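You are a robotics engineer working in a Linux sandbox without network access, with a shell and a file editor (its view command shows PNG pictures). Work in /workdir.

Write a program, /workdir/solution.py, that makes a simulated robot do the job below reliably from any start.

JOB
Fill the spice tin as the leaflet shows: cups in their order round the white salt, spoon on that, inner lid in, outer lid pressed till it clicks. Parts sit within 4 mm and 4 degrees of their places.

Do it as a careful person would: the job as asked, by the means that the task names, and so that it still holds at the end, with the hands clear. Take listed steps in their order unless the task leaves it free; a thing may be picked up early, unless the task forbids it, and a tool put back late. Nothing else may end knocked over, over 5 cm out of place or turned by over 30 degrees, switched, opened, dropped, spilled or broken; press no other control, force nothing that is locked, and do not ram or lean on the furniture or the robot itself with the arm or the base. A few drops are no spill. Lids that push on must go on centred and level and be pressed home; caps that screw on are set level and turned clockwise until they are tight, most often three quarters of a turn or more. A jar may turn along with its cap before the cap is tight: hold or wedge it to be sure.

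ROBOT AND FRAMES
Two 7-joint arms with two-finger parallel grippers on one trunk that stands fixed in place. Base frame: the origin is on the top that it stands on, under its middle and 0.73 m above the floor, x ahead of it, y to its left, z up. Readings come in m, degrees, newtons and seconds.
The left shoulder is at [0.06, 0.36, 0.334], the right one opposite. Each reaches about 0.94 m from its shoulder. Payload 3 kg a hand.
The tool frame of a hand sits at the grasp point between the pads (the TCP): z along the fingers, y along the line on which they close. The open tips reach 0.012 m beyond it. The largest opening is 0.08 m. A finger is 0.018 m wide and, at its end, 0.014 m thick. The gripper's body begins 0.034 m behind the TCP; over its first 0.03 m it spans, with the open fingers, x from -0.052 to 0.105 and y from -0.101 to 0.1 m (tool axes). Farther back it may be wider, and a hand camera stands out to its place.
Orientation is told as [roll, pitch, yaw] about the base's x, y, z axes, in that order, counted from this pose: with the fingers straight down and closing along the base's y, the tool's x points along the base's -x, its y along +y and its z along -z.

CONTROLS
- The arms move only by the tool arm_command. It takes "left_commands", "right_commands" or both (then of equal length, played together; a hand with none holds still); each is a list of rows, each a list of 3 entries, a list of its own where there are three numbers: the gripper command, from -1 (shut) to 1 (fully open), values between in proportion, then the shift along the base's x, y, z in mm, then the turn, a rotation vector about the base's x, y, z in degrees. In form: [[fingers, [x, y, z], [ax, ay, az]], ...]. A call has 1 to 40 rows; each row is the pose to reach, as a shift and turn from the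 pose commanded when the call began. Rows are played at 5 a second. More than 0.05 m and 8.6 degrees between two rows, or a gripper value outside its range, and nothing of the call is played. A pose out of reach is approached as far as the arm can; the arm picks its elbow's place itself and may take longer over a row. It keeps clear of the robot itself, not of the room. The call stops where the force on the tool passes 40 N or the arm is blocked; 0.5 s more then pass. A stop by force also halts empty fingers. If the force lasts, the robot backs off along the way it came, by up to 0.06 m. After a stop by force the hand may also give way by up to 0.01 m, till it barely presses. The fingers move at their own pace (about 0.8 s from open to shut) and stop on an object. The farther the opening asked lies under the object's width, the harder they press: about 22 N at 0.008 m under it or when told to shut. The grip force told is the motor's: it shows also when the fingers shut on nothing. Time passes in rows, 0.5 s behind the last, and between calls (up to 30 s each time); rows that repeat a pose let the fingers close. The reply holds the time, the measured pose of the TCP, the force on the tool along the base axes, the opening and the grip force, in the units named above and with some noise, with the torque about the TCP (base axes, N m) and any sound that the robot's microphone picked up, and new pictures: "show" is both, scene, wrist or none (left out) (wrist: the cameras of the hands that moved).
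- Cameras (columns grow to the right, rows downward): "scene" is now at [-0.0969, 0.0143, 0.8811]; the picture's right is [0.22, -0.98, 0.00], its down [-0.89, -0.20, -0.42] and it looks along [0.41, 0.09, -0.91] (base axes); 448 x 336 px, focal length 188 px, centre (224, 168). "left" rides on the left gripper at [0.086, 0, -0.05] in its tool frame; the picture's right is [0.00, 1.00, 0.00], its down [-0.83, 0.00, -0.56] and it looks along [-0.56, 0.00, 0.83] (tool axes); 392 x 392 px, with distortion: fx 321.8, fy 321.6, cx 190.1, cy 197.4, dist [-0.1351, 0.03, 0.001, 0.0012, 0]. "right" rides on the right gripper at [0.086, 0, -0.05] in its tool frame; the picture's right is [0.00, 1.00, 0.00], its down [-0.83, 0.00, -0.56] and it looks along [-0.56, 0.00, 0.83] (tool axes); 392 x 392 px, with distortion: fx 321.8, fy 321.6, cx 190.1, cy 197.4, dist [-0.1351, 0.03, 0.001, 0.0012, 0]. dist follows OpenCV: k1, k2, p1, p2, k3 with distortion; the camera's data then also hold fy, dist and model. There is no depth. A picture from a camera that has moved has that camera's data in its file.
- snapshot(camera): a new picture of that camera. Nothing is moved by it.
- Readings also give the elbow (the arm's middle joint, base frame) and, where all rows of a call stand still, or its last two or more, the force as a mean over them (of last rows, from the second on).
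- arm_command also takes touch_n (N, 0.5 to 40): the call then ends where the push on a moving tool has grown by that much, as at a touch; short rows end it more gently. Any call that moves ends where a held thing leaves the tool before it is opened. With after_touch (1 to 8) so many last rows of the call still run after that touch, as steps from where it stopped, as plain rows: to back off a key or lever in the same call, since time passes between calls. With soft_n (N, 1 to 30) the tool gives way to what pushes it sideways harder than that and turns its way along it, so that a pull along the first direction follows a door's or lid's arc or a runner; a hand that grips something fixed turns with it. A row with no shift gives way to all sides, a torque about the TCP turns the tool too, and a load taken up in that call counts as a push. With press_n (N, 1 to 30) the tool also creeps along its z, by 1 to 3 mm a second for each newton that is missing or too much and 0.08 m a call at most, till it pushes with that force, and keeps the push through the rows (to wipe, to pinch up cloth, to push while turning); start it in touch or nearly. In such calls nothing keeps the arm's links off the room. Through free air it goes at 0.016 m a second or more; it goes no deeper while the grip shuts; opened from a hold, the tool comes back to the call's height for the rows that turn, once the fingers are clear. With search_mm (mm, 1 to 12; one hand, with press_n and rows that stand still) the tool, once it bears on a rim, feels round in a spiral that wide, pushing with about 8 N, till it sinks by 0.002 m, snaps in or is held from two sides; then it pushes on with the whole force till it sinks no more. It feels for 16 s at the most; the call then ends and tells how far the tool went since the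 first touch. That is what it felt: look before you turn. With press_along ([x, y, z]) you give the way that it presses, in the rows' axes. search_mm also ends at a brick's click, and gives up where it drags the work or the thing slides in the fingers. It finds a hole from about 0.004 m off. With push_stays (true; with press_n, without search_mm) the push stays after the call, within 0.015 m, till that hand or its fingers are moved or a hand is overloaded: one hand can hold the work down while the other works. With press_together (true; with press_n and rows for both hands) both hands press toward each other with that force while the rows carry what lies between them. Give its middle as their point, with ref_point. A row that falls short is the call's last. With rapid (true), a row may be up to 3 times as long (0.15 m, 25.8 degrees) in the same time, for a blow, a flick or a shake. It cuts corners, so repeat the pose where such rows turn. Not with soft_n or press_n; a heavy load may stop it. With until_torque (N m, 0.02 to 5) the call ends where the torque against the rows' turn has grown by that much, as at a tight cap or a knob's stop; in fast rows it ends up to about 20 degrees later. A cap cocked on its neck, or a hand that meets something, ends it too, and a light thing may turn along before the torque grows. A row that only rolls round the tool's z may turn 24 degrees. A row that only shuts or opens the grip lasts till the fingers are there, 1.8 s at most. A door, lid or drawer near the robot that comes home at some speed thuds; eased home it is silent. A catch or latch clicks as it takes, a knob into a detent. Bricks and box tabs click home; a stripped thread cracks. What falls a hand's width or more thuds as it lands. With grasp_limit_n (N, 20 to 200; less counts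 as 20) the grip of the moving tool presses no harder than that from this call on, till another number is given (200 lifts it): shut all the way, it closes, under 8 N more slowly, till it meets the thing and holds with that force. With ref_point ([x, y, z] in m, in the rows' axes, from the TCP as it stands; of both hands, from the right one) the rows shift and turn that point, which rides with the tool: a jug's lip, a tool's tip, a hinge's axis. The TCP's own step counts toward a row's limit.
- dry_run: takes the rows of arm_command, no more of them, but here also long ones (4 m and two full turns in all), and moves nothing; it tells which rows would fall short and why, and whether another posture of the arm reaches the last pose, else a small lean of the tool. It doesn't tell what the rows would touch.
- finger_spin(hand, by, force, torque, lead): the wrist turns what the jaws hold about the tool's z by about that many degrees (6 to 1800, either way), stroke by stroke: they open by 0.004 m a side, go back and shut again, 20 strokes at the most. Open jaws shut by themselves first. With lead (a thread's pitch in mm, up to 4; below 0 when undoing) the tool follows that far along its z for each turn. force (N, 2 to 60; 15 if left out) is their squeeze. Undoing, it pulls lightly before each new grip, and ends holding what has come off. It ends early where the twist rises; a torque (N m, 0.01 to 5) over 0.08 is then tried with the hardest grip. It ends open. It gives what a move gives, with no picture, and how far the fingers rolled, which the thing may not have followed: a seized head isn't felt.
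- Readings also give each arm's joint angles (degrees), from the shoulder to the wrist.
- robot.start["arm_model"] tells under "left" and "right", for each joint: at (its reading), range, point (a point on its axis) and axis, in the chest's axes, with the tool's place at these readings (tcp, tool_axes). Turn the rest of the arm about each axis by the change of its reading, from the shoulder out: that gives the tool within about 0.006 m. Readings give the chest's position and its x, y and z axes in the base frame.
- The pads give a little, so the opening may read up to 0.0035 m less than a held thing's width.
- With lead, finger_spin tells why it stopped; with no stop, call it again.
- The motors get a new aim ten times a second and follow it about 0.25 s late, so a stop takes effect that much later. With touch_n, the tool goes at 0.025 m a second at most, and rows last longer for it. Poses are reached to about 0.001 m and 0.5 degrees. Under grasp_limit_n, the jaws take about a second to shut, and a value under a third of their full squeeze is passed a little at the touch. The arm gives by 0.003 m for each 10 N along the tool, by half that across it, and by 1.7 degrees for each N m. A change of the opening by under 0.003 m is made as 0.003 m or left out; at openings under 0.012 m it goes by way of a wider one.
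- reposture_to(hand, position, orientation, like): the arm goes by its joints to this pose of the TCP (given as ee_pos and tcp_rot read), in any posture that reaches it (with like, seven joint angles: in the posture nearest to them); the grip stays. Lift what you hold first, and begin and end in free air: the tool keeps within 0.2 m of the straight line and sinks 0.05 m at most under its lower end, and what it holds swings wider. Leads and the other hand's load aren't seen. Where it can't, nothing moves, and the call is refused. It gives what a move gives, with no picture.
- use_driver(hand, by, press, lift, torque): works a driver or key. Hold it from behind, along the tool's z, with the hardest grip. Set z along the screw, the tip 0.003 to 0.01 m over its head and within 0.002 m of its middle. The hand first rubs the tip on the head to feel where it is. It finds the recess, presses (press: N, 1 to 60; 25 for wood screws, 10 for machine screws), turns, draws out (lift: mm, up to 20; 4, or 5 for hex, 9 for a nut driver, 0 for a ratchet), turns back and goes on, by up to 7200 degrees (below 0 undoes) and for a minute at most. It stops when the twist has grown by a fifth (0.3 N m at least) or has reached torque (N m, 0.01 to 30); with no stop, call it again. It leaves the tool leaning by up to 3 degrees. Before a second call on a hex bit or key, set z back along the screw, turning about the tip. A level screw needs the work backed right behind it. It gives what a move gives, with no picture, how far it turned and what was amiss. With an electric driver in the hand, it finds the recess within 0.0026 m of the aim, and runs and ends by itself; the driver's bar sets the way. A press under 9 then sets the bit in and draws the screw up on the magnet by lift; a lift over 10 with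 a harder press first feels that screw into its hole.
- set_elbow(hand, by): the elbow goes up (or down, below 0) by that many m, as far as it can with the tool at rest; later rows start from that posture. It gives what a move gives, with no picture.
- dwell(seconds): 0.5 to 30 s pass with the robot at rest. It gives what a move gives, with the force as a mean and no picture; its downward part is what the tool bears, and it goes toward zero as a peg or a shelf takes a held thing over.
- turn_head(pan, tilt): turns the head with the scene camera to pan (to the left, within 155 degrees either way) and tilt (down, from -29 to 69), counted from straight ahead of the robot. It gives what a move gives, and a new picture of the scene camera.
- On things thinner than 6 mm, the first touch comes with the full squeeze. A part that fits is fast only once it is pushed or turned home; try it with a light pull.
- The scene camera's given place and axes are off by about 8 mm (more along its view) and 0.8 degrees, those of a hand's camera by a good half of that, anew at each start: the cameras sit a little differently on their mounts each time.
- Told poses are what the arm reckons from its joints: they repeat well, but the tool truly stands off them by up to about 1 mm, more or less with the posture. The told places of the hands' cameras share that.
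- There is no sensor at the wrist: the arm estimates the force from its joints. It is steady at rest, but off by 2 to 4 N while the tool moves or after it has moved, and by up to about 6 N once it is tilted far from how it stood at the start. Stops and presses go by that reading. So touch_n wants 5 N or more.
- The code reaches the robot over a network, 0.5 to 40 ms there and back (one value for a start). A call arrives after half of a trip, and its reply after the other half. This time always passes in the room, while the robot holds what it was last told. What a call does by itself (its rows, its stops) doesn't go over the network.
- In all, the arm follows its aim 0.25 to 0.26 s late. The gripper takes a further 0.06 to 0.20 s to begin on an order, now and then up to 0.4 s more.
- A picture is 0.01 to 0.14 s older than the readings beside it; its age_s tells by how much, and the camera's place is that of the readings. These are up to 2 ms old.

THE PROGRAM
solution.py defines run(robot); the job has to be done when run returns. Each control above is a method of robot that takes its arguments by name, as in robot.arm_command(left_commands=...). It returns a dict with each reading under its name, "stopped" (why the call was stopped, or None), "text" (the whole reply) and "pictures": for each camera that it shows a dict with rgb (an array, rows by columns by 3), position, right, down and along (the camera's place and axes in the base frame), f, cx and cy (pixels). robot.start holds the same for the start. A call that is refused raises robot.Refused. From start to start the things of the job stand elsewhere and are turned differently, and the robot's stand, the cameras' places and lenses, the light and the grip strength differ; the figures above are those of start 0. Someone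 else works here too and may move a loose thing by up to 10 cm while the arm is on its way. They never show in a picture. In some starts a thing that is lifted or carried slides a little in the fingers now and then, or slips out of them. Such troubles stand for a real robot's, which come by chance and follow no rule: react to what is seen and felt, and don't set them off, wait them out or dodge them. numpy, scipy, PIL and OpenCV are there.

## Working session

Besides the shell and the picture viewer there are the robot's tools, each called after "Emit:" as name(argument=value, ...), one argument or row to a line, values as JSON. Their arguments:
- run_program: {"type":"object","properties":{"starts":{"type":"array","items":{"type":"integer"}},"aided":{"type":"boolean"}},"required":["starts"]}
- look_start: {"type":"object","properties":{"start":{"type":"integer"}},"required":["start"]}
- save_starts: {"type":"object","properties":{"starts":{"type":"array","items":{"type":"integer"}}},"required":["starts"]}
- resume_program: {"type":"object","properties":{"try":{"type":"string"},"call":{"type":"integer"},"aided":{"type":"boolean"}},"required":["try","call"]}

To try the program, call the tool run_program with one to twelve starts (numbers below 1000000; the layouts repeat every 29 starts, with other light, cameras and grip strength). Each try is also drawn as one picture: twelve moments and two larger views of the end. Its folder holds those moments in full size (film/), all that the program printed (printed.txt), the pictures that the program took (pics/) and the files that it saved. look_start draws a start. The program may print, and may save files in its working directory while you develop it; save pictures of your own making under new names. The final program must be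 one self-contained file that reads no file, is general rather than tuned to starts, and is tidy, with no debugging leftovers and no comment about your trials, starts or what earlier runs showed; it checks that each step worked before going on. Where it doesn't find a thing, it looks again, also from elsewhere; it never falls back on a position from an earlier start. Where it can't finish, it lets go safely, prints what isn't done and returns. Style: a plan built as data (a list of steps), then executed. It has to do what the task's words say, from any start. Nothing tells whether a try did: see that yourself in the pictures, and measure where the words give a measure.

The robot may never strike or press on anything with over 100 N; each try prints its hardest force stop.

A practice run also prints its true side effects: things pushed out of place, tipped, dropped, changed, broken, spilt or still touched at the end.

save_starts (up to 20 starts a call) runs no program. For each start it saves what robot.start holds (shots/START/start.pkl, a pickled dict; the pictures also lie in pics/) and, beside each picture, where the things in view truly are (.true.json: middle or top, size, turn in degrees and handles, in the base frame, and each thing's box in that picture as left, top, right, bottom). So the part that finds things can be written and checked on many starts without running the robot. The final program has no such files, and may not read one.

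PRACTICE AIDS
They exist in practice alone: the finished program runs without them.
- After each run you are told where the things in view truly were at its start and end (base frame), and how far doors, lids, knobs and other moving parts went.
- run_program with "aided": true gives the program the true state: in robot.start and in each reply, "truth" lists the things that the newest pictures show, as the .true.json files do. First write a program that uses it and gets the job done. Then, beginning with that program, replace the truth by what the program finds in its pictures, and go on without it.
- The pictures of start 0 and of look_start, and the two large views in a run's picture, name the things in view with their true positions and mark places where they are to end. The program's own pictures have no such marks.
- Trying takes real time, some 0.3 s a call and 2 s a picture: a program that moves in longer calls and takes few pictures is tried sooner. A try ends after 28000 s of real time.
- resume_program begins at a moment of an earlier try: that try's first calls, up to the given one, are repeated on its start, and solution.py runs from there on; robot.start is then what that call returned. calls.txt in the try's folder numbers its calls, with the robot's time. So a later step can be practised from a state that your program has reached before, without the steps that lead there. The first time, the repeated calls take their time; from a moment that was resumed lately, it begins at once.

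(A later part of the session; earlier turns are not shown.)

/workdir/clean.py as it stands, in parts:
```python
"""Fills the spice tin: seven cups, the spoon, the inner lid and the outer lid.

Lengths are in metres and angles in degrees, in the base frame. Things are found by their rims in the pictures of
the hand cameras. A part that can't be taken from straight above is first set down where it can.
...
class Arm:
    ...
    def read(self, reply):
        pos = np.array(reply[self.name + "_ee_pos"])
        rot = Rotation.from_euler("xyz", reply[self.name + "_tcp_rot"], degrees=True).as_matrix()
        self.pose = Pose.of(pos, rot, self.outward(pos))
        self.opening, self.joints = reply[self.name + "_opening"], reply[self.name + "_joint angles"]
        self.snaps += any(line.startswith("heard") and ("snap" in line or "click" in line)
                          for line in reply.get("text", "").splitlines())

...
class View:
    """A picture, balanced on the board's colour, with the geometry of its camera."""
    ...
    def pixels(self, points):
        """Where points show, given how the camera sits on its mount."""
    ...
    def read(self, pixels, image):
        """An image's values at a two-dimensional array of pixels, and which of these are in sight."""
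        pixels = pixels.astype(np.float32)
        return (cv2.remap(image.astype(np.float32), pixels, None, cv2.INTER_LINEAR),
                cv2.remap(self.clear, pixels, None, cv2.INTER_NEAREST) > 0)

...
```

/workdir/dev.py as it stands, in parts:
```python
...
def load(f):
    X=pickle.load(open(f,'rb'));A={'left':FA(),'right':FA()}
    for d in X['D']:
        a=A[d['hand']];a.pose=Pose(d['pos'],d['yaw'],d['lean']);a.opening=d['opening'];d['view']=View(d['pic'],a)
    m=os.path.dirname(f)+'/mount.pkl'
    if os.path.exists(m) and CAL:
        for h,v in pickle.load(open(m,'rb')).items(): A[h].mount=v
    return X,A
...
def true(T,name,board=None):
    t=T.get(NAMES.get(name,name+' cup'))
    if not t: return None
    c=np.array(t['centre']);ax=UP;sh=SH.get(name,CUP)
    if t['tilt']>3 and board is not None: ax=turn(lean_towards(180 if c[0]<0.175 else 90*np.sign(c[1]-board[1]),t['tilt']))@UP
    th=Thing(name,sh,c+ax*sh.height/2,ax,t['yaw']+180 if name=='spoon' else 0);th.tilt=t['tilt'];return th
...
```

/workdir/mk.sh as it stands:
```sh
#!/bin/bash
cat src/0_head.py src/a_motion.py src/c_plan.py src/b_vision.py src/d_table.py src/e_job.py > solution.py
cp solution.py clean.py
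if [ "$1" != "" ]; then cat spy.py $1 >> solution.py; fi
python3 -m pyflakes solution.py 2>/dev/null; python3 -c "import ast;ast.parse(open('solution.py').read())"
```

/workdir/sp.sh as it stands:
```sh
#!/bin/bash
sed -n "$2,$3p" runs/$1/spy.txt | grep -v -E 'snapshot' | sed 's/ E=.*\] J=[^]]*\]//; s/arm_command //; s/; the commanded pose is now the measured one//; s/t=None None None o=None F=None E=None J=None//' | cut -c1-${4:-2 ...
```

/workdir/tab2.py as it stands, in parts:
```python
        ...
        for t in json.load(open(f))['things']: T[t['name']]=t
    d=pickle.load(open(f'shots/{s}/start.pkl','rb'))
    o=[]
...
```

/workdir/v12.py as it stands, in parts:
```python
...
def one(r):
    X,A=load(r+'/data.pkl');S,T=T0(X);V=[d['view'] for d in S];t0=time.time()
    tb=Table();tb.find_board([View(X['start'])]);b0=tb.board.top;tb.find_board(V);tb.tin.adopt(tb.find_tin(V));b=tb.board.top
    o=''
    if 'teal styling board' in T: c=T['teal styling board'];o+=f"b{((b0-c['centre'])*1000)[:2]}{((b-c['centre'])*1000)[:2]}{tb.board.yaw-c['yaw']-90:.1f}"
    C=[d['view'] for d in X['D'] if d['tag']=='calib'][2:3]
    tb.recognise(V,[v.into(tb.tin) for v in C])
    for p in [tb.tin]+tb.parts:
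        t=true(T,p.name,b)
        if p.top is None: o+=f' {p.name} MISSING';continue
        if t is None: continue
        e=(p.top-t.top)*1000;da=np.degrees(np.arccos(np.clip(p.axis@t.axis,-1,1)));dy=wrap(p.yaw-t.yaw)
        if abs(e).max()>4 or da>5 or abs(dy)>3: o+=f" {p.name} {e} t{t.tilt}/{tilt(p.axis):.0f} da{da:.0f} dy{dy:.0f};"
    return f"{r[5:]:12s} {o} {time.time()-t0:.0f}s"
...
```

View /tmp/o.png

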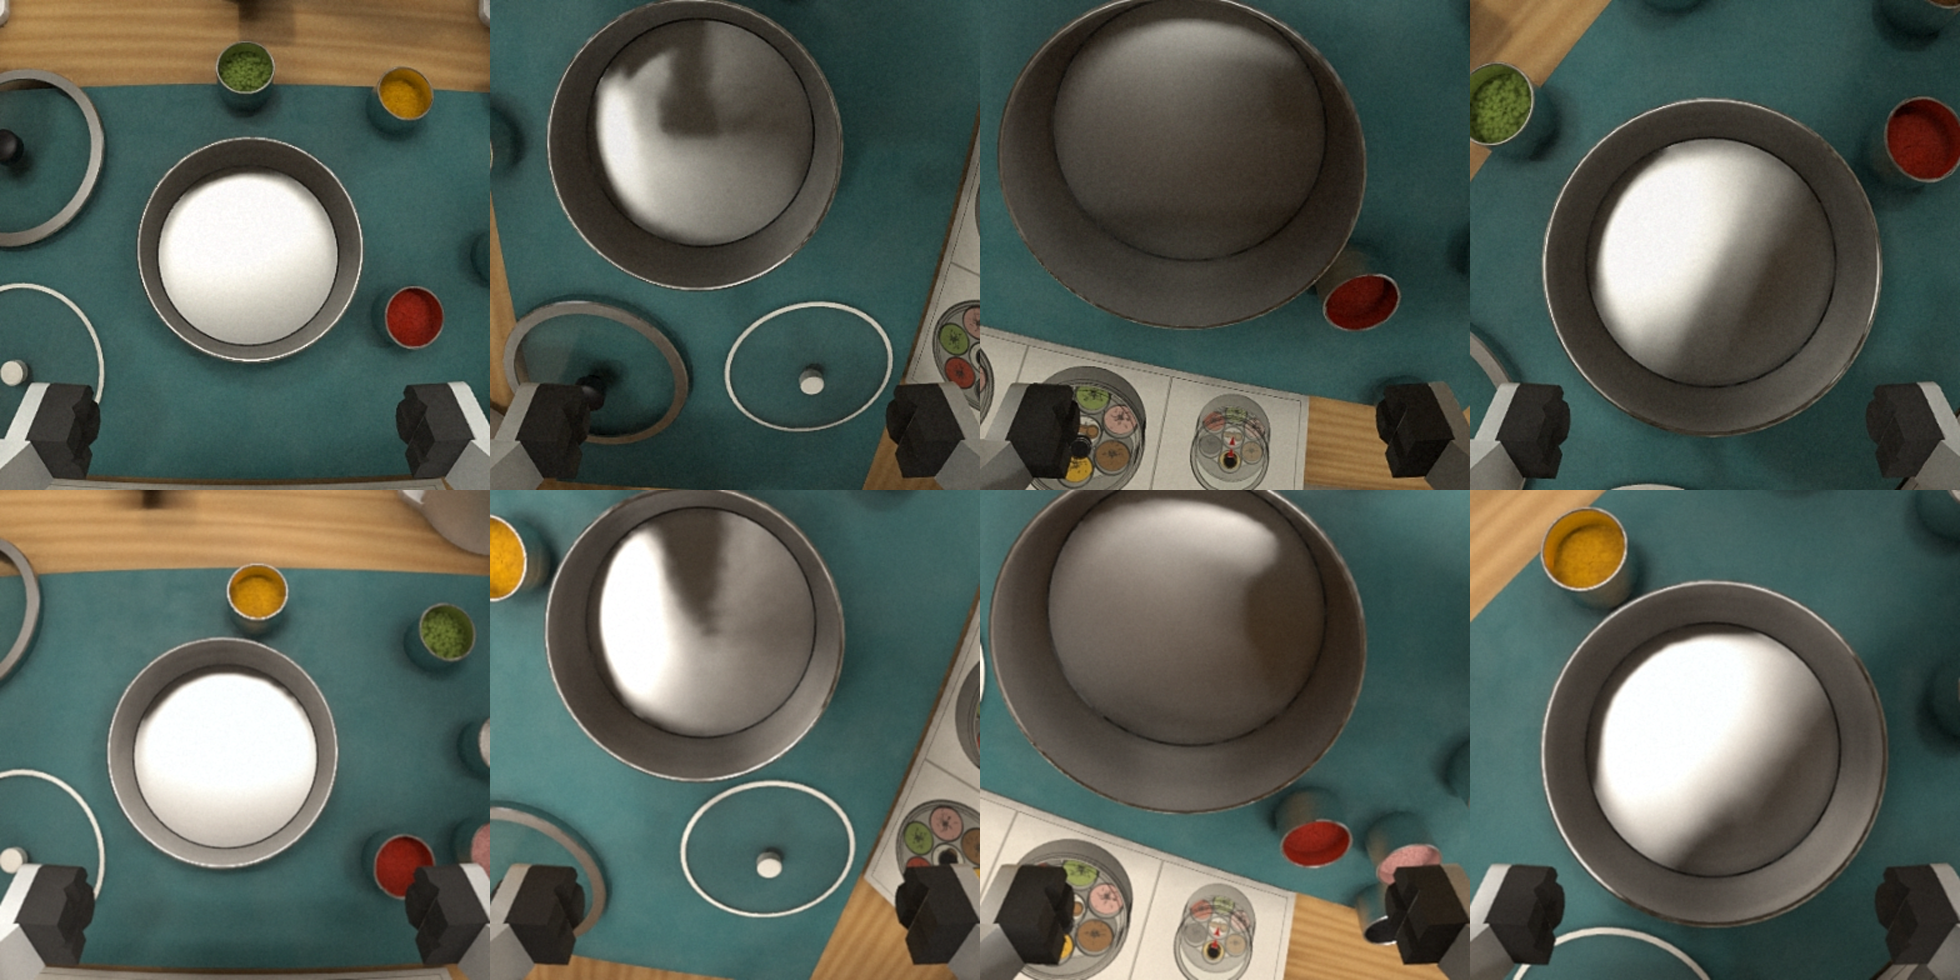

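```bash
cd /workdir && ./mk.sh dbg.py && python3 - <<'E'
import json,glob,numpy as np,cv2,pickle
exec(open('clean.py').read())
tiles=[]
for s in range(29):
    th={}
    for f in glob.glob(f'/workdir/shots/{s}/pics/*.true.json'):
        for t in json.load(open(f))['things']: th[t['name']]=t
    st=pickle.load(open(f'shots/{s}/start.pkl','rb'))
    pic=st['pictures']['scene'];v=View(pic)
    lid=th.get('inner lid');y0=(th['teal styling board']['centre'][1] if 'teal styling board' in th else lid['centre'][1]+0.192)
    u,w=np.meshgrid(np.linspace(0.22,-0.22,300),np.linspace(0.33,0,220))
    P=np.stack([0.545+w*0.584,y0+u,w*0.812],-1)
    im=cv2.remap(pic['rgb'],v.pixels(P).astype(np.float32),None,cv2.INTER_CUBIC)
    cv2.putText(im,str(s),(2,215),0,0.6,(255,0,255),2);tiles.append(im)
tiles.append(tiles[0]*0)
cv2.imwrite('/tmp/o.png',np.vstack([np.hstack(tiles[k:k+6]) for k in range(0,30,6)])[...,::-1])
E
```

```text
(no output)
```

View /tmp/o.png

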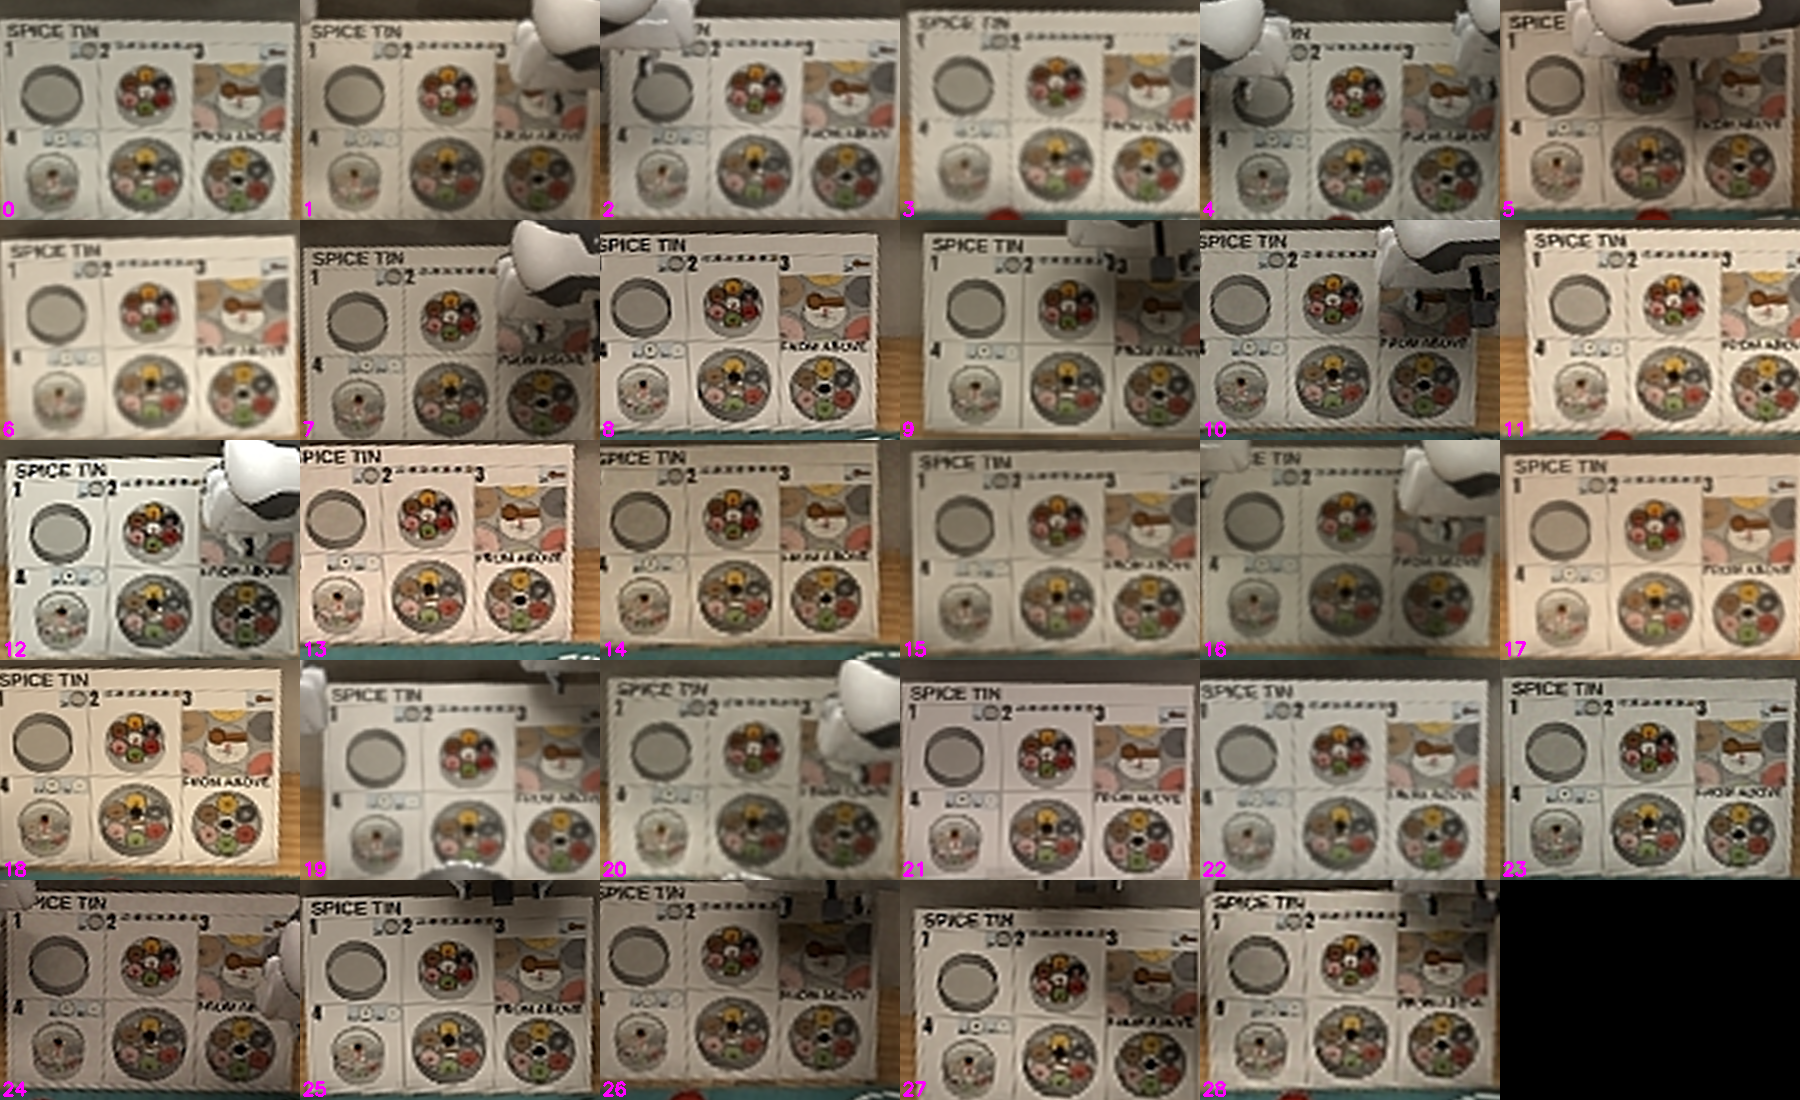

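Emit:
run_program(
  starts=[57,55,70,64,58,59,60,61,62,63],
)

```text
start 57: the program ran to its end; ended at 614 s after 344 calls; force stops 0; side effects: none; picture: runs/039_start57/film.png
truly, at the start (base frame, m): spice tin middle [0.346, -0.02, 0.047], turned -90.0 degrees; salt cup middle [0.481, 0.32, 0.031], turned 153.0 degrees; turmeric cup middle [0.174, -0.026, 0.031], turned -65.0 degrees; nigella cup middle [0.348, 0.322, 0.031], turned -131.0 degrees; chilli cup middle [0.483, 0.063, 0.031], turned -68.0 degrees; fennel cup middle [0.151, 0.172, 0.028], turned -28.0 degrees; rock salt cup middle [0.426, 0.232, 0.031], turned -62.0 degrees; cumin cup middle [0.179, 0.291, 0.031], turned -92.0 degrees; inner lid middle [0.443, -0.212, 0.023], turned -90.0 degrees; glass-topped lid middle [0.228, -0.331, 0.031], turned 177.0 degrees; spice tin leaflet middle [0.646, -0.02, 0.133], turned -90.0 degrees; red towel middle [0.271, 0.478, 0.025], its own corners [[0.364, 0.406, 0.001], [0.257, 0.498, 0.001], [0.221, 0.412, 0.001], [0.352, 0.522, 0.001]], 21% lying open
truly, at the end (base frame, m): spice tin middle [0.347, -0.021, 0.047], turned -90.0 degrees; salt cup middle [0.347, -0.02, 0.035], turned 106.0 degrees; turmeric cup middle [0.404, -0.02, 0.035], turned -37.0 degrees; nigella cup middle [0.375, -0.069, 0.035], turned 176.0 degrees; chilli cup middle [0.319, -0.069, 0.035], turned 177.0 degrees; fennel cup middle [0.291, -0.02, 0.035], turned 143.0 degrees; rock salt cup middle [0.319, 0.03, 0.035], turned -102.0 degrees; cumin cup middle [0.376, 0.029, 0.035], turned 148.0 degrees; spice spoon middle [0.347, -0.019, 0.041], turned -90.0 degrees; inner lid middle [0.348, -0.02, 0.065], turned -87.0 degrees; glass-topped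 lid middle [0.347, -0.021, 0.091], turned -142.0 degrees; red towel middle [0.271, 0.478, 0.025], its own corners [[0.364, 0.406, 0.001], [0.257, 0.498, 0.001], [0.221, 0.412, 0.001], [0.352, 0.522, 0.001]], 21% lying open
The tin is filled and closed.

start 55: the program ran to its end; ended at 572 s after 326 calls; force stops 1, the hardest at 40 N; side effects: none; picture: runs/039_start55/film.png
truly, at the start (base frame, m): spice tin middle [0.34, -0.003, 0.047], turned -89.0 degrees; salt cup middle [0.422, 0.353, 0.031], turned 99.0 degrees; turmeric cup middle [0.504, 0.297, 0.031], turned 133.0 degrees; nigella cup middle [0.172, 0.241, 0.031], turned 22.0 degrees; chilli cup middle [0.477, 0.083, 0.031], turned 160.0 degrees; fennel cup middle [0.201, 0.016, 0.031], turned 134.0 degrees; rock salt cup middle [0.423, 0.233, 0.031], turned -89.0 degrees; cumin cup middle [0.333, 0.232, 0.031], turned -89.0 degrees; spice spoon middle [0.242, 0.321, 0.025], turned -89.0 degrees; inner lid middle [0.439, -0.194, 0.023], turned -89.0 degrees; glass-topped lid middle [0.222, -0.312, 0.031], turned -9.0 degrees; spice tin leaflet middle [0.65, 0.024, 0.133], turned -90.0 degrees; red towel middle [0.271, 0.478, 0.025], its own corners [[0.364, 0.406, 0.001], [0.257, 0.498, 0.001], [0.221, 0.412, 0.001], [0.351, 0.523, 0.001]], 21% lying open; teal styling board middle [0.345, -0.003, 0.006], turned -89.0 degrees
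truly, at the end (base frame, m): spice tin middle [0.34, -0.003, 0.047], turned -89.0 degrees; salt cup middle [0.339, -0.004, 0.035], turned 47.0 degrees; turmeric cup middle [0.397, -0.003, 0.035], turned 142.0 degrees; nigella cup middle [0.369, -0.052, 0.035], turned 24.0 degrees; chilli cup middle [0.314, -0.052, 0.035], turned 44.0 degrees; fennel cup middle [0.285, -0.003, 0.035], turned 171.0 degrees; rock salt cup middle [0.313, 0.046, 0.035], turned -129.0 degrees; cumin cup middle [0.368, 0.046, 0.035], turned 176.0 degrees; spice spoon middle [0.339, -0.002, 0.041], turned -91.0 degrees; inner lid middle [0.341, -0.003, 0.065], turned -86.0 degrees; glass-topped lid middle [0.34, -0.003, 0.091], turned 28.0 degrees; red towel middle [0.271, 0.478, 0.025], its own corners [[0.364, 0.406, 0.001], [0.257, 0.498, 0.001], [0.221, 0.412, 0.001], [0.351, 0.523, 0.001]], 21% lying open; spoon rest middle [0.242, 0.321, 0.016], turned -89.0 degrees
The tin is filled and closed.

start 70: the program ran to its end; ended at 728 s after 450 calls; force stops 0; side effects: none; picture: runs/039_start70/film.png
truly, at the start (base frame, m): spice tin middle [0.341, -0.119, 0.047], turned -90.0 degrees; salt cup middle [0.488, 0.164, 0.031], turned 15.0 degrees; turmeric cup middle [0.208, -0.088, 0.031], turned 11.0 degrees; nigella cup middle [0.351, 0.192, 0.031], turned -70.0 degrees; chilli cup middle [0.406, 0.078, 0.031], turned 43.0 degrees; fennel cup middle [0.206, 0.027, 0.031], turned -121.0 degrees; rock salt cup middle [0.456, 0.288, 0.026], turned 4.0 degrees; cumin cup middle [0.158, 0.166, 0.031], turned -10.0 degrees; inner lid middle [0.438, -0.31, 0.023], turned -90.0 degrees; glass-topped lid middle [0.234, -0.323, 0.031], turned -174.0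 degrees; spice tin leaflet middle [0.646, -0.12, 0.133], turned -90.0 degrees; red towel middle [0.271, 0.378, 0.025], its own corners [[0.364, 0.306, 0.001], [0.257, 0.398, 0.001], [0.221, 0.312, 0.001], [0.352, 0.422, 0.001]], 21% lying open; teal styling board middle [0.346, -0.119, 0.006], turned -90.0 degrees
truly, at the end (base frame, m): spice tin middle [0.417, -0.07, 0.047], turned -97.0 degrees; salt cup middle [0.417, -0.072, 0.035], turned -11.0 degrees; turmeric cup middle [0.474, -0.07, 0.035], turned 67.0 degrees; nigella cup middle [0.446, -0.119, 0.035], turned -100.0 degrees; chilli cup middle [0.388, -0.119, 0.035], turned -23.0 degrees; fennel cup middle [0.362, -0.069, 0.035], turned -55.0 degrees; rock salt cup middle [0.39, -0.021, 0.035], turned -18.0 degrees; cumin cup middle [0.446, -0.021, 0.035], turned -68.0 degrees; spice spoon middle [0.418, -0.069, 0.041], turned -88.0 degrees; inner lid middle [0.418, -0.07, 0.065], turned -80.0 degrees; glass-topped lid middle [0.417, -0.07, 0.091], turned -147.0 degrees; red towel middle [0.271, 0.378, 0.025], its own corners [[0.364, 0.306, 0.001], [0.257, 0.398, 0.001], [0.221, 0.312, 0.001], [0.352, 0.422, 0.001]], 21% lying open
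Trouble: the tin's rim was not seen well enough
Trouble: the hand did not get to the turmeric
The tin is filled and closed.

start 64: the program ran to its end; ended at 832 s after 514 calls; force stops 0; side effects: none; picture: runs/039_start64/film.png
truly, at the start (base frame, m): spice tin middle [0.336, 0.078, 0.047], turned -91.0 degrees; salt cup middle [0.417, 0.456, 0.031], turned -43.0 degrees; turmeric cup middle [0.194, 0.143, 0.031], turned 38.0 degrees; nigella cup middle [0.161, 0.256, 0.031], turned 42.0 degrees; chilli cup middle [0.493, 0.3, 0.031], turned 151.0 degrees; rock salt cup middle [0.528, 0.391, 0.031], turned 20.0 degrees; cumin cup middle [0.334, 0.314, 0.031], turned -91.0 degrees; inner lid middle [0.431, -0.115, 0.023], turned -91.0 degrees; glass-topped lid middle [0.235, -0.29, 0.031], turned 86.0 degrees; red towel middle [0.271, 0.578, 0.025], its own corners [[0.364, 0.506, 0.001], [0.257, 0.598, 0.001], [0.221, 0.512, 0.001], [0.352, 0.622, 0.001]], 21% lying open
truly, at the end (base frame, m): spice tin middle [0.337, 0.079, 0.047], turned -91.0 degrees; salt cup middle [0.338, 0.078, 0.035], turned -104.0 degrees; turmeric cup middle [0.395, 0.079, 0.035], turned 138.0 degrees; nigella cup middle [0.366, 0.03, 0.035], turned 43.0 degrees; chilli cup middle [0.31, 0.031, 0.035], turned 40.0 degrees; fennel cup middle [0.282, 0.078, 0.035], turned -11.0 degrees; rock salt cup middle [0.31, 0.128, 0.035], turned -44.0 degrees; cumin cup middle [0.367, 0.128, 0.035], turned 158.0 degrees; spice spoon middle [0.336, 0.079, 0.041], turned -90.0 degrees; inner lid middle [0.338, 0.079, 0.065], turned -84.0 degrees; glass-topped lid middle [0.337, 0.079, 0.091], turned 123.0 degrees; red towel middle [0.271, 0.578, 0.025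], its own corners [[0.364, 0.506, 0.001], [0.257, 0.598, 0.001], [0.221, 0.512, 0.001], [0.352, 0.622, 0.001]], 21% lying open
Trouble: the left arm did not get through: stopped in row 4 (left hand): the held thing left the tool; the commanded pose is now the measured one
Trouble: the turmeric is not where it was
The tin is filled and closed.

start 58: the program ran to its end; ended at 716 s after 420 calls; force stops 0; side effects: none; picture: runs/039_start58/film.png
truly, at the start (base frame, m): spice tin middle [0.346, 0.08, 0.047], turned -90.0 degrees; salt cup middle [0.501, 0.394, 0.031], turned 127.0 degrees; turmeric cup middle [0.198, 0.274, 0.031], turned -130.0 degrees; nigella cup middle [0.332, 0.425, 0.031], turned 52.0 degrees; chilli cup middle [0.49, 0.167, 0.031], turned -26.0 degrees; fennel cup middle [0.189, 0.366, 0.031], turned 54.0 degrees; rock salt cup middle [0.191, 0.068, 0.031], turned 35.0 degrees; cumin cup middle [0.341, 0.315, 0.031], turned -90.0 degrees; inner lid middle [0.443, -0.112, 0.023], turned -90.0 degrees; glass-topped lid middle [0.207, -0.162, 0.031], turned -149.0 degrees; red towel middle [0.271, 0.578, 0.025], its own corners [[0.364, 0.506, 0.001], [0.257, 0.598, 0.001], [0.221, 0.512, 0.001], [0.352, 0.622, 0.001]], 21% lying open; spice tin leaflet middle [0.646, 0.08, 0.133], turned -90.0 degrees
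truly, at the end (base frame, m): spice tin middle [0.346, 0.08, 0.047], turned -90.0 degrees; salt cup middle [0.345, 0.079, 0.035], turned 79.0 degrees; turmeric cup middle [0.403, 0.079, 0.035], turned -142.0 degrees; nigella cup middle [0.374, 0.03, 0.035], turned -22.0 degrees; chilli cup middle [0.317, 0.03, 0.035], turned -136.0 degrees; fennel cup middle [0.292, 0.081, 0.035], turned 66.0 degrees; rock salt cup middle [0.318, 0.129, 0.035], turned -4.0 degrees; cumin cup middle [0.374, 0.128, 0.035], turned 160.0 degrees; spice spoon middle [0.345, 0.082, 0.041], turned -90.0 degrees; inner lid middle [0.347, 0.079, 0.065], turned -84.0 degrees; glass-topped lid middle [0.346, 0.08, 0.091], turned -145.0 degrees; red towel middle [0.271, 0.578, 0.025], its own corners [[0.364, 0.506, 0.001], [0.257, 0.598, 0.001], [0.221, 0.512, 0.001], [0.352, 0.622, 0.001]], 21% lying open
Trouble: the spoon is out of reach
The tin is filled and closed.

start 59: the program ran to its end; ended at 648 s after 388 calls; force stops 0; side effects: none; picture: runs/039_start59/film.png
truly, at the start (base frame, m): spice tin middle [0.346, -0.12, 0.047], turned -90.0 degrees; salt cup middle [0.176, 0.04, 0.031], turned -25.0 degrees; turmeric cup middle [0.146, -0.057, 0.027], turned -114.0 degrees; nigella cup middle [0.513, 0.203, 0.031], turned 75.0 degrees; chilli cup middle [0.332, 0.021, 0.031], turned 78.0 degrees; fennel cup middle [0.251, 0.115, 0.031], turned -90.0 degrees; rock salt cup middle [0.351, 0.129, 0.031], turned 165.0 degrees; cumin cup middle [0.166, 0.166, 0.031], turned -37.0 degrees; spice spoon middle [0.251, 0.205, 0.025], turned -90.0 degrees; inner lid middle [0.443, -0.312, 0.023], turned -90.0 degrees; glass-topped lid middle [0.266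, -0.405, 0.031], turned -90.0 degrees; spice tin leaflet middle [0.648, -0.122, 0.133], turned -90.0 degrees; teal styling board middle [0.351, -0.12, 0.006], turned -90.0 degrees; red towel middle [0.271, 0.378, 0.025], its own corners [[0.364, 0.306, 0.001], [0.257, 0.398, 0.001], [0.221, 0.312, 0.001], [0.352, 0.422, 0.001]], 21% lying open
truly, at the end (base frame, m): spice tin middle [0.346, -0.119, 0.047], turned -90.0 degrees; salt cup middle [0.345, -0.12, 0.035], turned -15.0 degrees; turmeric cup middle [0.403, -0.119, 0.035], turned -67.0 degrees; nigella cup middle [0.375, -0.168, 0.035], turned 34.0 degrees; chilli cup middle [0.317, -0.168, 0.035], turned 25.0 degrees; fennel cup middle [0.291, -0.118, 0.035], turned -38.0 degrees; rock salt cup middle [0.317, -0.07, 0.035], turned 144.0 degrees; cumin cup middle [0.373, -0.07, 0.035], turned -95.0 degrees; spice spoon middle [0.344, -0.118, 0.041], turned -91.0 degrees; inner lid middle [0.346, -0.117, 0.065], turned -59.0 degrees; glass-topped lid middle [0.346, -0.119, 0.091], turned -38.0 degrees; red towel middle [0.271, 0.378, 0.025], its own corners [[0.364, 0.306, 0.001], [0.257, 0.398, 0.001], [0.221, 0.312, 0.001], [0.352, 0.422, 0.001]], 21% lying open
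Trouble: the hand did not get to the spoon
The tin is filled and closed.

start 60: the program ran to its end; ended at 601 s after 341 calls; force stops 0; side effects: none; picture: runs/039_start60/film.png
truly, at the start (base frame, m): spice tin middle [0.359, -0.139, 0.047], turned -6.0 degrees; salt cup middle [0.177, 0.124, 0.031], turned -169.0 degrees; turmeric cup middle [0.295, 0.064, 0.031], turned -137.0 degrees; nigella cup middle [0.319, 0.185, 0.031], turned 118.0 degrees; chilli cup middle [0.435, 0.011, 0.031], turned -91.0 degrees; fennel cup middle [0.158, 0.026, 0.031], turned 52.0 degrees; rock salt cup middle [0.207, -0.122, 0.031], turned 67.0 degrees; cumin cup middle [0.518, 0.173, 0.031], turned -10.0 degrees; inner lid middle [0.433, -0.331, 0.023], turned -91.0 degrees; glass-topped lid middle [0.255, -0.422, 0.031], turned -91.0 degrees; spice tin leaflet middle [0.647, -0.135, 0.133], turned -90.0 degrees
truly, at the end (base frame, m): spice tin middle [0.359, -0.139, 0.047], turned -6.0 degrees; salt cup middle [0.359, -0.139, 0.035], turned 152.0 degrees; turmeric cup middle [0.417, -0.138, 0.035], turned -86.0 degrees; nigella cup middle [0.387, -0.189, 0.035], turned 92.0 degrees; chilli cup middle [0.331, -0.188, 0.035], turned -122.0 degrees; fennel cup middle [0.303, -0.139, 0.035], turned 127.0 degrees; rock salt cup middle [0.332, -0.09, 0.035], turned 51.0 degrees; cumin cup middle [0.387, -0.091, 0.035], turned -107.0 degrees; spice spoon middle [0.359, -0.138, 0.041], turned -90.0 degrees; inner lid middle [0.361, -0.138, 0.065], turned -44.0 degrees; glass-topped lid middle [0.359, -0.139, 0.091], turned -37.0 degrees; red towel middle [0.271, 0.378, 0.025], its own corners [[0.364, 0.306, 0.001], [0.257, 0.398,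 0.001], [0.221, 0.312, 0.001], [0.352, 0.422, 0.001]], 21% lying open
The tin is filled and closed.

start 61: the program ran to its end; ended at 714 s after 408 calls; force stops 0; side effects: none; picture: runs/039_start61/film.png
truly, at the start (base frame, m): spice tin middle [0.346, 0.08, 0.047], turned -90.0 degrees; salt cup middle [0.459, 0.46, 0.031], turned -41.0 degrees; turmeric cup middle [0.291, 0.314, 0.031], turned 27.0 degrees; nigella cup middle [0.165, 0.283, 0.031], turned 16.0 degrees; chilli cup middle [0.497, 0.15, 0.031], turned -159.0 degrees; fennel cup middle [0.377, 0.48, 0.028], turned 95.0 degrees; rock salt cup middle [0.397, 0.345, 0.031], turned -176.0 degrees; cumin cup middle [0.525, 0.363, 0.031], turned -138.0 degrees; inner lid middle [0.443, -0.112, 0.023], turned -90.0 degrees; glass-topped lid middle [0.204, -0.145, 0.031], turned 94.0 degrees; red towel middle [0.271, 0.578, 0.025], its own corners [[0.364, 0.506, 0.001], [0.257, 0.598, 0.001], [0.221, 0.512, 0.001], [0.352, 0.622, 0.001]], 21% lying open
truly, at the end (base frame, m): spice tin middle [0.345, 0.08, 0.047], turned -90.0 degrees; salt cup middle [0.345, 0.078, 0.035], turned -98.0 degrees; turmeric cup middle [0.402, 0.079, 0.035], turned 144.0 degrees; nigella cup middle [0.373, 0.029, 0.035], turned 80.0 degrees; chilli cup middle [0.317, 0.03, 0.035], turned 94.0 degrees; fennel cup middle [0.289, 0.08, 0.035], turned -25.0 degrees; rock salt cup middle [0.317, 0.128, 0.035], turned 128.0 degrees; cumin cup middle [0.373, 0.127, 0.035], turned 100.0 degrees; spice spoon middle [0.345, 0.08, 0.041], turned -89.0 degrees; inner lid middle [0.346, 0.079, 0.065], turned -84.0 degrees; glass-topped lid middle [0.345, 0.08, 0.091], turned 124.0 degrees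; red towel middle [0.271, 0.578, 0.025], its own corners [[0.364, 0.506, 0.001], [0.257, 0.598, 0.001], [0.221, 0.512, 0.001], [0.352, 0.622, 0.001]], 21% lying open
Trouble: the fennel lies otherwise than it seemed
The tin is filled and closed.

start 62: the program ran to its end; ended at 682 s after 400 calls; force stops 0; side effects: none; picture: runs/039_start62/film.png
truly, at the start (base frame, m): spice tin middle [0.308, -0.103, 0.047], turned 87.0 degrees; salt cup middle [0.419, 0.224, 0.031], turned -136.0 degrees; turmeric cup middle [0.205, 0.065, 0.031], turned -67.0 degrees; nigella cup middle [0.514, 0.192, 0.031], turned 174.0 degrees; chilli cup middle [0.501, -0.096, 0.031], turned 18.0 degrees; fennel cup middle [0.148, 0.166, 0.027], turned 14.0 degrees; rock salt cup middle [0.411, 0.116, 0.031], turned -172.0 degrees; cumin cup middle [0.321, 0.154, 0.031], turned -144.0 degrees; inner lid middle [0.443, -0.312, 0.023], turned -90.0 degrees; glass-topped lid middle [0.225, -0.495, 0.028], turned 96.0 degrees; spice tin leaflet middle [0.646, -0.12, 0.133], turned -90.0 degrees; teal styling board middle [0.351, -0.12, 0.006], turned -90.0 degrees
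truly, at the end (base frame, m): spice tin middle [0.308, -0.103, 0.047], turned 87.0 degrees; salt cup middle [0.309, -0.104, 0.035], turned -177.0 degrees; turmeric cup middle [0.365, -0.103, 0.035], turned -3.0 degrees; nigella cup middle [0.337, -0.151, 0.035], turned 134.0 degrees; chilli cup middle [0.279, -0.152, 0.035], turned -71.0 degrees; fennel cup middle [0.252, -0.102, 0.035], turned 170.0 degrees; rock salt cup middle [0.28, -0.054, 0.035], turned 161.0 degrees; cumin cup middle [0.337, -0.054, 0.035], turned 134.0 degrees; spice spoon middle [0.309, -0.102, 0.041], turned -90.0 degrees; inner lid middle [0.309, -0.102, 0.065], turned -51.0 degrees; glass-topped lid middle [0.308, -0.103, 0.091], turned -177.0 degrees; red towel middle [0.271, 0.378, 0.025], its own corners [[0.364, 0.306, 0.001], [0.257, 0.398, 0.001], [0.221, 0.312, 0.001], [0.352, 0.422, 0.001]], 21% lying open
Trouble: the right arm did not get through: stopped in row 10 (right hand): the held thing left the tool; the commanded pose is now the measured one
The tin is filled and closed.

start 63: the program ran to its end; ended at 1041 s after 618 calls; force stops 1, the hardest at 40 N; side effects: none; picture: runs/039_start63/film.png
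truly, at the start (base frame, m): spice tin middle [0.333, 0.096, 0.047], turned -18.0 degrees; salt cup middle [0.433, 0.484, 0.027], turned -75.0 degrees; turmeric cup middle [0.149, 0.156, 0.028], turned -40.0 degrees; nigella cup middle [0.341, 0.4, 0.031], turned -90.0 degrees; chilli cup middle [0.492, 0.071, 0.031], turned 110.0 degrees; fennel cup middle [0.28, 0.301, 0.031], turned 141.0 degrees; rock salt cup middle [0.482, 0.371, 0.031], turned -29.0 degrees; cumin cup middle [0.516, 0.451, 0.031], turned -170.0 degrees; inner lid middle [0.443, -0.112, 0.023], turned -90.0 degrees; glass-topped lid middle [0.222, -0.132, 0.031], turned 86.0 degrees; spice tin leaflet middle [0.646, 0.08, 0.133], turned -90.0 degrees; teal styling board middle [0.351, 0.08, 0.006], turned -90.0 degrees; red towel middle [0.271, 0.578, 0.025], its own corners [[0.364, 0.506, 0.001], [0.257, 0.598, 0.001], [0.221, 0.512, 0.001], [0.352, 0.622, 0.001]], 21% lying open
truly, at the end (base frame, m): spice tin middle [0.335, 0.096, 0.047], turned -18.0 degrees; salt cup middle [0.335, 0.098, 0.035], turned -114.0 degrees; turmeric cup middle [0.392, 0.097, 0.035], turned 7.0 degrees; nigella cup middle [0.361, 0.048, 0.035], turned -145.0 degrees; chilli cup middle [0.305, 0.048, 0.035], turned 23.0 degrees; fennel cup middle [0.278, 0.098, 0.035], turned -175.0 degrees; rock salt cup middle [0.306, 0.146, 0.035], turned -91.0 degrees; cumin cup middle [0.362, 0.146, 0.035], turned 58.0 degrees; spice spoon middle [0.336, 0.098, 0.041], turned -89.0 degrees; inner lid middle [0.336, 0.096, 0.065], turned -83.0 degrees; glass-topped lid middle [0.335, 0.096, 0.091], turned 115.0 degrees; red towel middle [0.271, 0.578, 0.025], its own corners [[0.364, 0.506, 0.001], [0.257, 0.598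, 0.001], [0.221, 0.512, 0.001], [0.352, 0.622, 0.001]], 21% lying open
Trouble: the hand did not get to the turmeric
Trouble: the hand did not get to the spoon
Trouble: the hand did not get to the spoon
The tin is filled and closed.
```

```bash
cd /workdir && for s in 55 63; do echo "== $s"; grep -n 'passed its limit' runs/039_start$s/spy.txt | cut -c1-60; done; tail -8 runs/039_start55/log.txt; ./sp.sh 039_start55 305 326 200
```

```text
== 55
206:206 arm_command left {} t=358.1 [0.332, 0.2309, 0.0506] 
== 63
615:615 arm_command left {} t=1033.5 [0.3349, 0.0962, 0.0979
281   sight inner lid [340.1, -4.3, 75.0] t0@0 [-0.4 -0.7  0. ]
284 TAKE outer lid right yaw 15 lean 35 size (0.025, 0.035)
304   tin right [339.5, -3.8, 82.0] t0@0 [-1.1 -3.8  1.3 -0.8  0.6 -0.7]
307   sight outer lid [220.6, -312.5, 49.0] t0@0 [-3.6  3.4  0. ]
309   sight outer lid [220.9, -312.2, 49.0] t0@0 [0.3 0.2 0. ]
318   down -0.3 o 0.0317
325   sight outer lid [339.4, -2.7, 110.0] t0@0 [-0.2  1.1  0. ]
326 cpu 21
305 right {} t=528.5 [0.379, -0.2742, 0.1993] [0.5, 0.1, 15.0] o=0.0799 F=[0.6, 1.4, -1.9] 
306 right {} t=531.8 [0.2708, -0.303, 0.1118] [0.3, 34.8, 14.7] o=0.052 F=[-0.4, 1.4, 0.2] 
308 right {'touch_n': 6} t=533.4 [0.2558, -0.3024, 0.0948] [0.3, 34.8, 14.7] o=0.052 F=[-1.3, 0.7, 0.1] 
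310 right {'touch_n': 6} t=540.5 [0.2211, -0.3119, 0.0426] [0.3, 34.9, 14.8] o=0.052 F=[-2.2, -0.1, -0.7] 
311 right {} t=542.2 [0.221, -0.312, 0.0425] [0.3, 34.9, 14.8] o=0.0317 F=[-1.2, -1.1, 0.9] 
312 right {} t=543.0 [0.221, -0.312, 0.0425] [0.3, 34.9, 14.8] o=0.0317 F=[-0.6, -2.2, 2.7] 
313 right {} t=545.3 [0.2486, -0.3032, 0.0451] [0.3, 34.9, 14.8] o=0.0317 F=[-1.2, 2.5, -2.0] 
314 right {} t=546.6 [0.265, -0.299, 0.0968] [0.3, 34.9, 14.7] o=0.0317 F=[-1.0, 0.4, -1.0] 
315 right {} t=551.4 [0.3404, -0.0033, 0.1282] [0.1, 35.0, 51.5] o=0.0317 F=[-2.1, -0.2, -2.3] 
316 right {} t=552.1 [0.3403, -0.0034, 0.1283] [0.1, 35.0, 51.4] o=0.0317 F=[-1.8, -0.3, -2.7] 
317 right {'touch_n': 6} t=554.6 [0.3395, -0.003, 0.1078] [0.1, 35.0, 51.5] o=0.0317 F=[-0.3, 0.4, -1.6] 
318 right {'touch_n': 6} t=556.9 [0.3395, -0.0034, 0.1032] [0.3, 34.9, 51.6] o=0.0317 F=[0.7, -0.2, 0.5] stopped in row 9 (right hand): the force on the tool changed by as much as was asked; the comma
319 right {'press_n': 12, 'press_along': [0, 0, -1]} t=559.5 [0.3398, -0.0031, 0.1031] [0.3, 34.9, 51.6] o=0.0317 F=[-1.2, -2.8, 9.9] 
320 right {'press_n': 20, 'press_along': [0, 0, -1]} t=562.0 [0.3396, -0.0036, 0.1021] [0.2, 34.9, 51.5] o=0.0317 F=[-4.4, -6.0, 19.3] heard: snap
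321 right {} t=564.4 [0.3396, -0.0035, 0.1021] [0.2, 34.9, 51.5] o=0.0455 F=[0.2, 0.2, 0.1] 
322 right {} t=565.2 [0.3396, -0.0036, 0.1021] [0.2, 34.9, 51.5] o=0.0455 F=[0.2, 0.1, 0.1] 
323 right {} t=566.5 [0.3397, -0.0035, 0.1084] [0.2, 34.9, 51.5] o=0.0455 F=[0.5, 0.8, -0.1] 
324 right {} t=567.6 [0.3656, 0.0297, 0.1751] [0.2, 34.8, 51.5] o=0.0455 F=[-0.8, 0.4, -2.3] 
326 right {} t=572.3 [0.6196, -0.4329, 0.2895] [0.1, 0.0, 0.4] o=0.0455 F=[1.0, 1.6, -1.0] 
```

```bash
cd /workdir && grep -v -E '^[0-9]+     (board|salt|nig|chil|fenn|rock|cumin|inner|outer)|inspect' runs/039_start63/log.txt | cut -c1-150 | awk '/TROUBLE/{print p3; print p2; print p1; print; print "--"} {p3=p2;p2=p1;p1=$0}'; for s in 70 64 58 59 62; do echo "== $s"; grep -v -E 'inspect' runs/039_start$s/log.txt | cut -c1-150 | grep -B3 TROUBLE; done
```

```text
89 TAKE turmeric left yaw -38 lean 31 size (0.048, 0.058)
91   sight turmeric [139.4, 156.5, 46.2] t28@179 [-2.3 -1.1  0.8]
93   sight turmeric [139.5, 156.6, 45.7] t24@-179 [ 0.1  0.1 -0.6]
94 TROUBLE the hand did not get to the turmeric
--
458   tin left [335.1, 95.9, 82.0] t0@0 [-0.3 -3.  -2.4 -0.   0.3  0.1]
460   sight spoon [335.3, 100.8, 46.0] t0@0 yaw 91.0 [-0.8  0.6  0. ]
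462   sight spoon [334.7, 101.3, 46.0] t0@0 yaw 90.9 [-0.6  0.5  0. ]
463 TROUBLE the hand did not get to the spoon
--
507 TAKE spoon left yaw -91 lean 0 size (0.004, 0.0095)
509   sight spoon [336.2, 100.6, 46.0] t0@0 yaw 90.3 [-0.5  0.1  0. ]
511   sight spoon [335.8, 100.7, 46.0] t0@0 yaw 90.7 [-0.3  0.   0. ]
512 TROUBLE the hand did not get to the spoon
--
== 70
0 SURVEY
42 TROUBLE the tin's rim was not seen well enough
--
107 TAKE turmeric left yaw -57 lean 0 size (0.017, 0.021)
109   sight turmeric [207.2, -86.6, 50.0] t0@0 [-1.1  0.3  0. ]
111   sight turmeric [206.7, -85.9, 50.0] t0@0 [-0.5  0.8  0. ]
112 TROUBLE the hand did not get to the turmeric
== 64
224 TAKE turmeric left yaw -58 lean 11 size (0.048, 0.058)
226   sight turmeric [194.6, 142.9, 50.0] t0@0 [-1.  -0.9  0. ]
228   sight turmeric [194.2, 142.7, 50.0] t0@0 [-0.3 -0.2  0. ]
232 TROUBLE the left arm did not get through: stopped in row 4 (left hand): the held thing left the tool; the commanded pose is now the measured one
--
298 TAKE turmeric left yaw 15 lean 0 size (0.017, 0.021)
300   sight turmeric [396.6, 269.0, 50.0] t0@0 [-0.3 -0.4  0. ]
302   sight turmeric None 
302 TROUBLE the turmeric is not where it was
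== 58
298   sight spoon [403.0, 377.7, 22.0] t0@0 yaw 94.0 [0.7 0.6 0. ]
300   sight spoon [402.7, 377.8, 22.0] t0@0 yaw 94.2 [-0.3  0.   0. ]
309   down -0.1 o 0.0074
316 TROUBLE the spoon is out of reach
== 59
278 TAKE spoon left yaw -92 lean 0 size (0.004, 0.0095)
280   sight spoon [343.8, -117.7, 46.0] t0@0 yaw 89.1 [-0.2 -0.9  0. ]
282   sight spoon [343.7, -118.1, 46.0] t0@0 yaw 89.0 [-0.2 -0.4  0. ]
283 TROUBLE the hand did not get to the spoon
== 62
323 TAKE outer lid right yaw -5 lean 0 size (0.025, 0.035)
325   sight outer lid [415.7, -394.1, 49.0] t0@0 [ 0.4 -0.5  0. ]
327   sight outer lid [414.8, -394.0, 49.0] t0@0 [-0.9  0.1  0. ]
332 TROUBLE the right arm did not get through: stopped in row 10 (right hand): the held thing left the tool; the commanded pose is now the measured on
```

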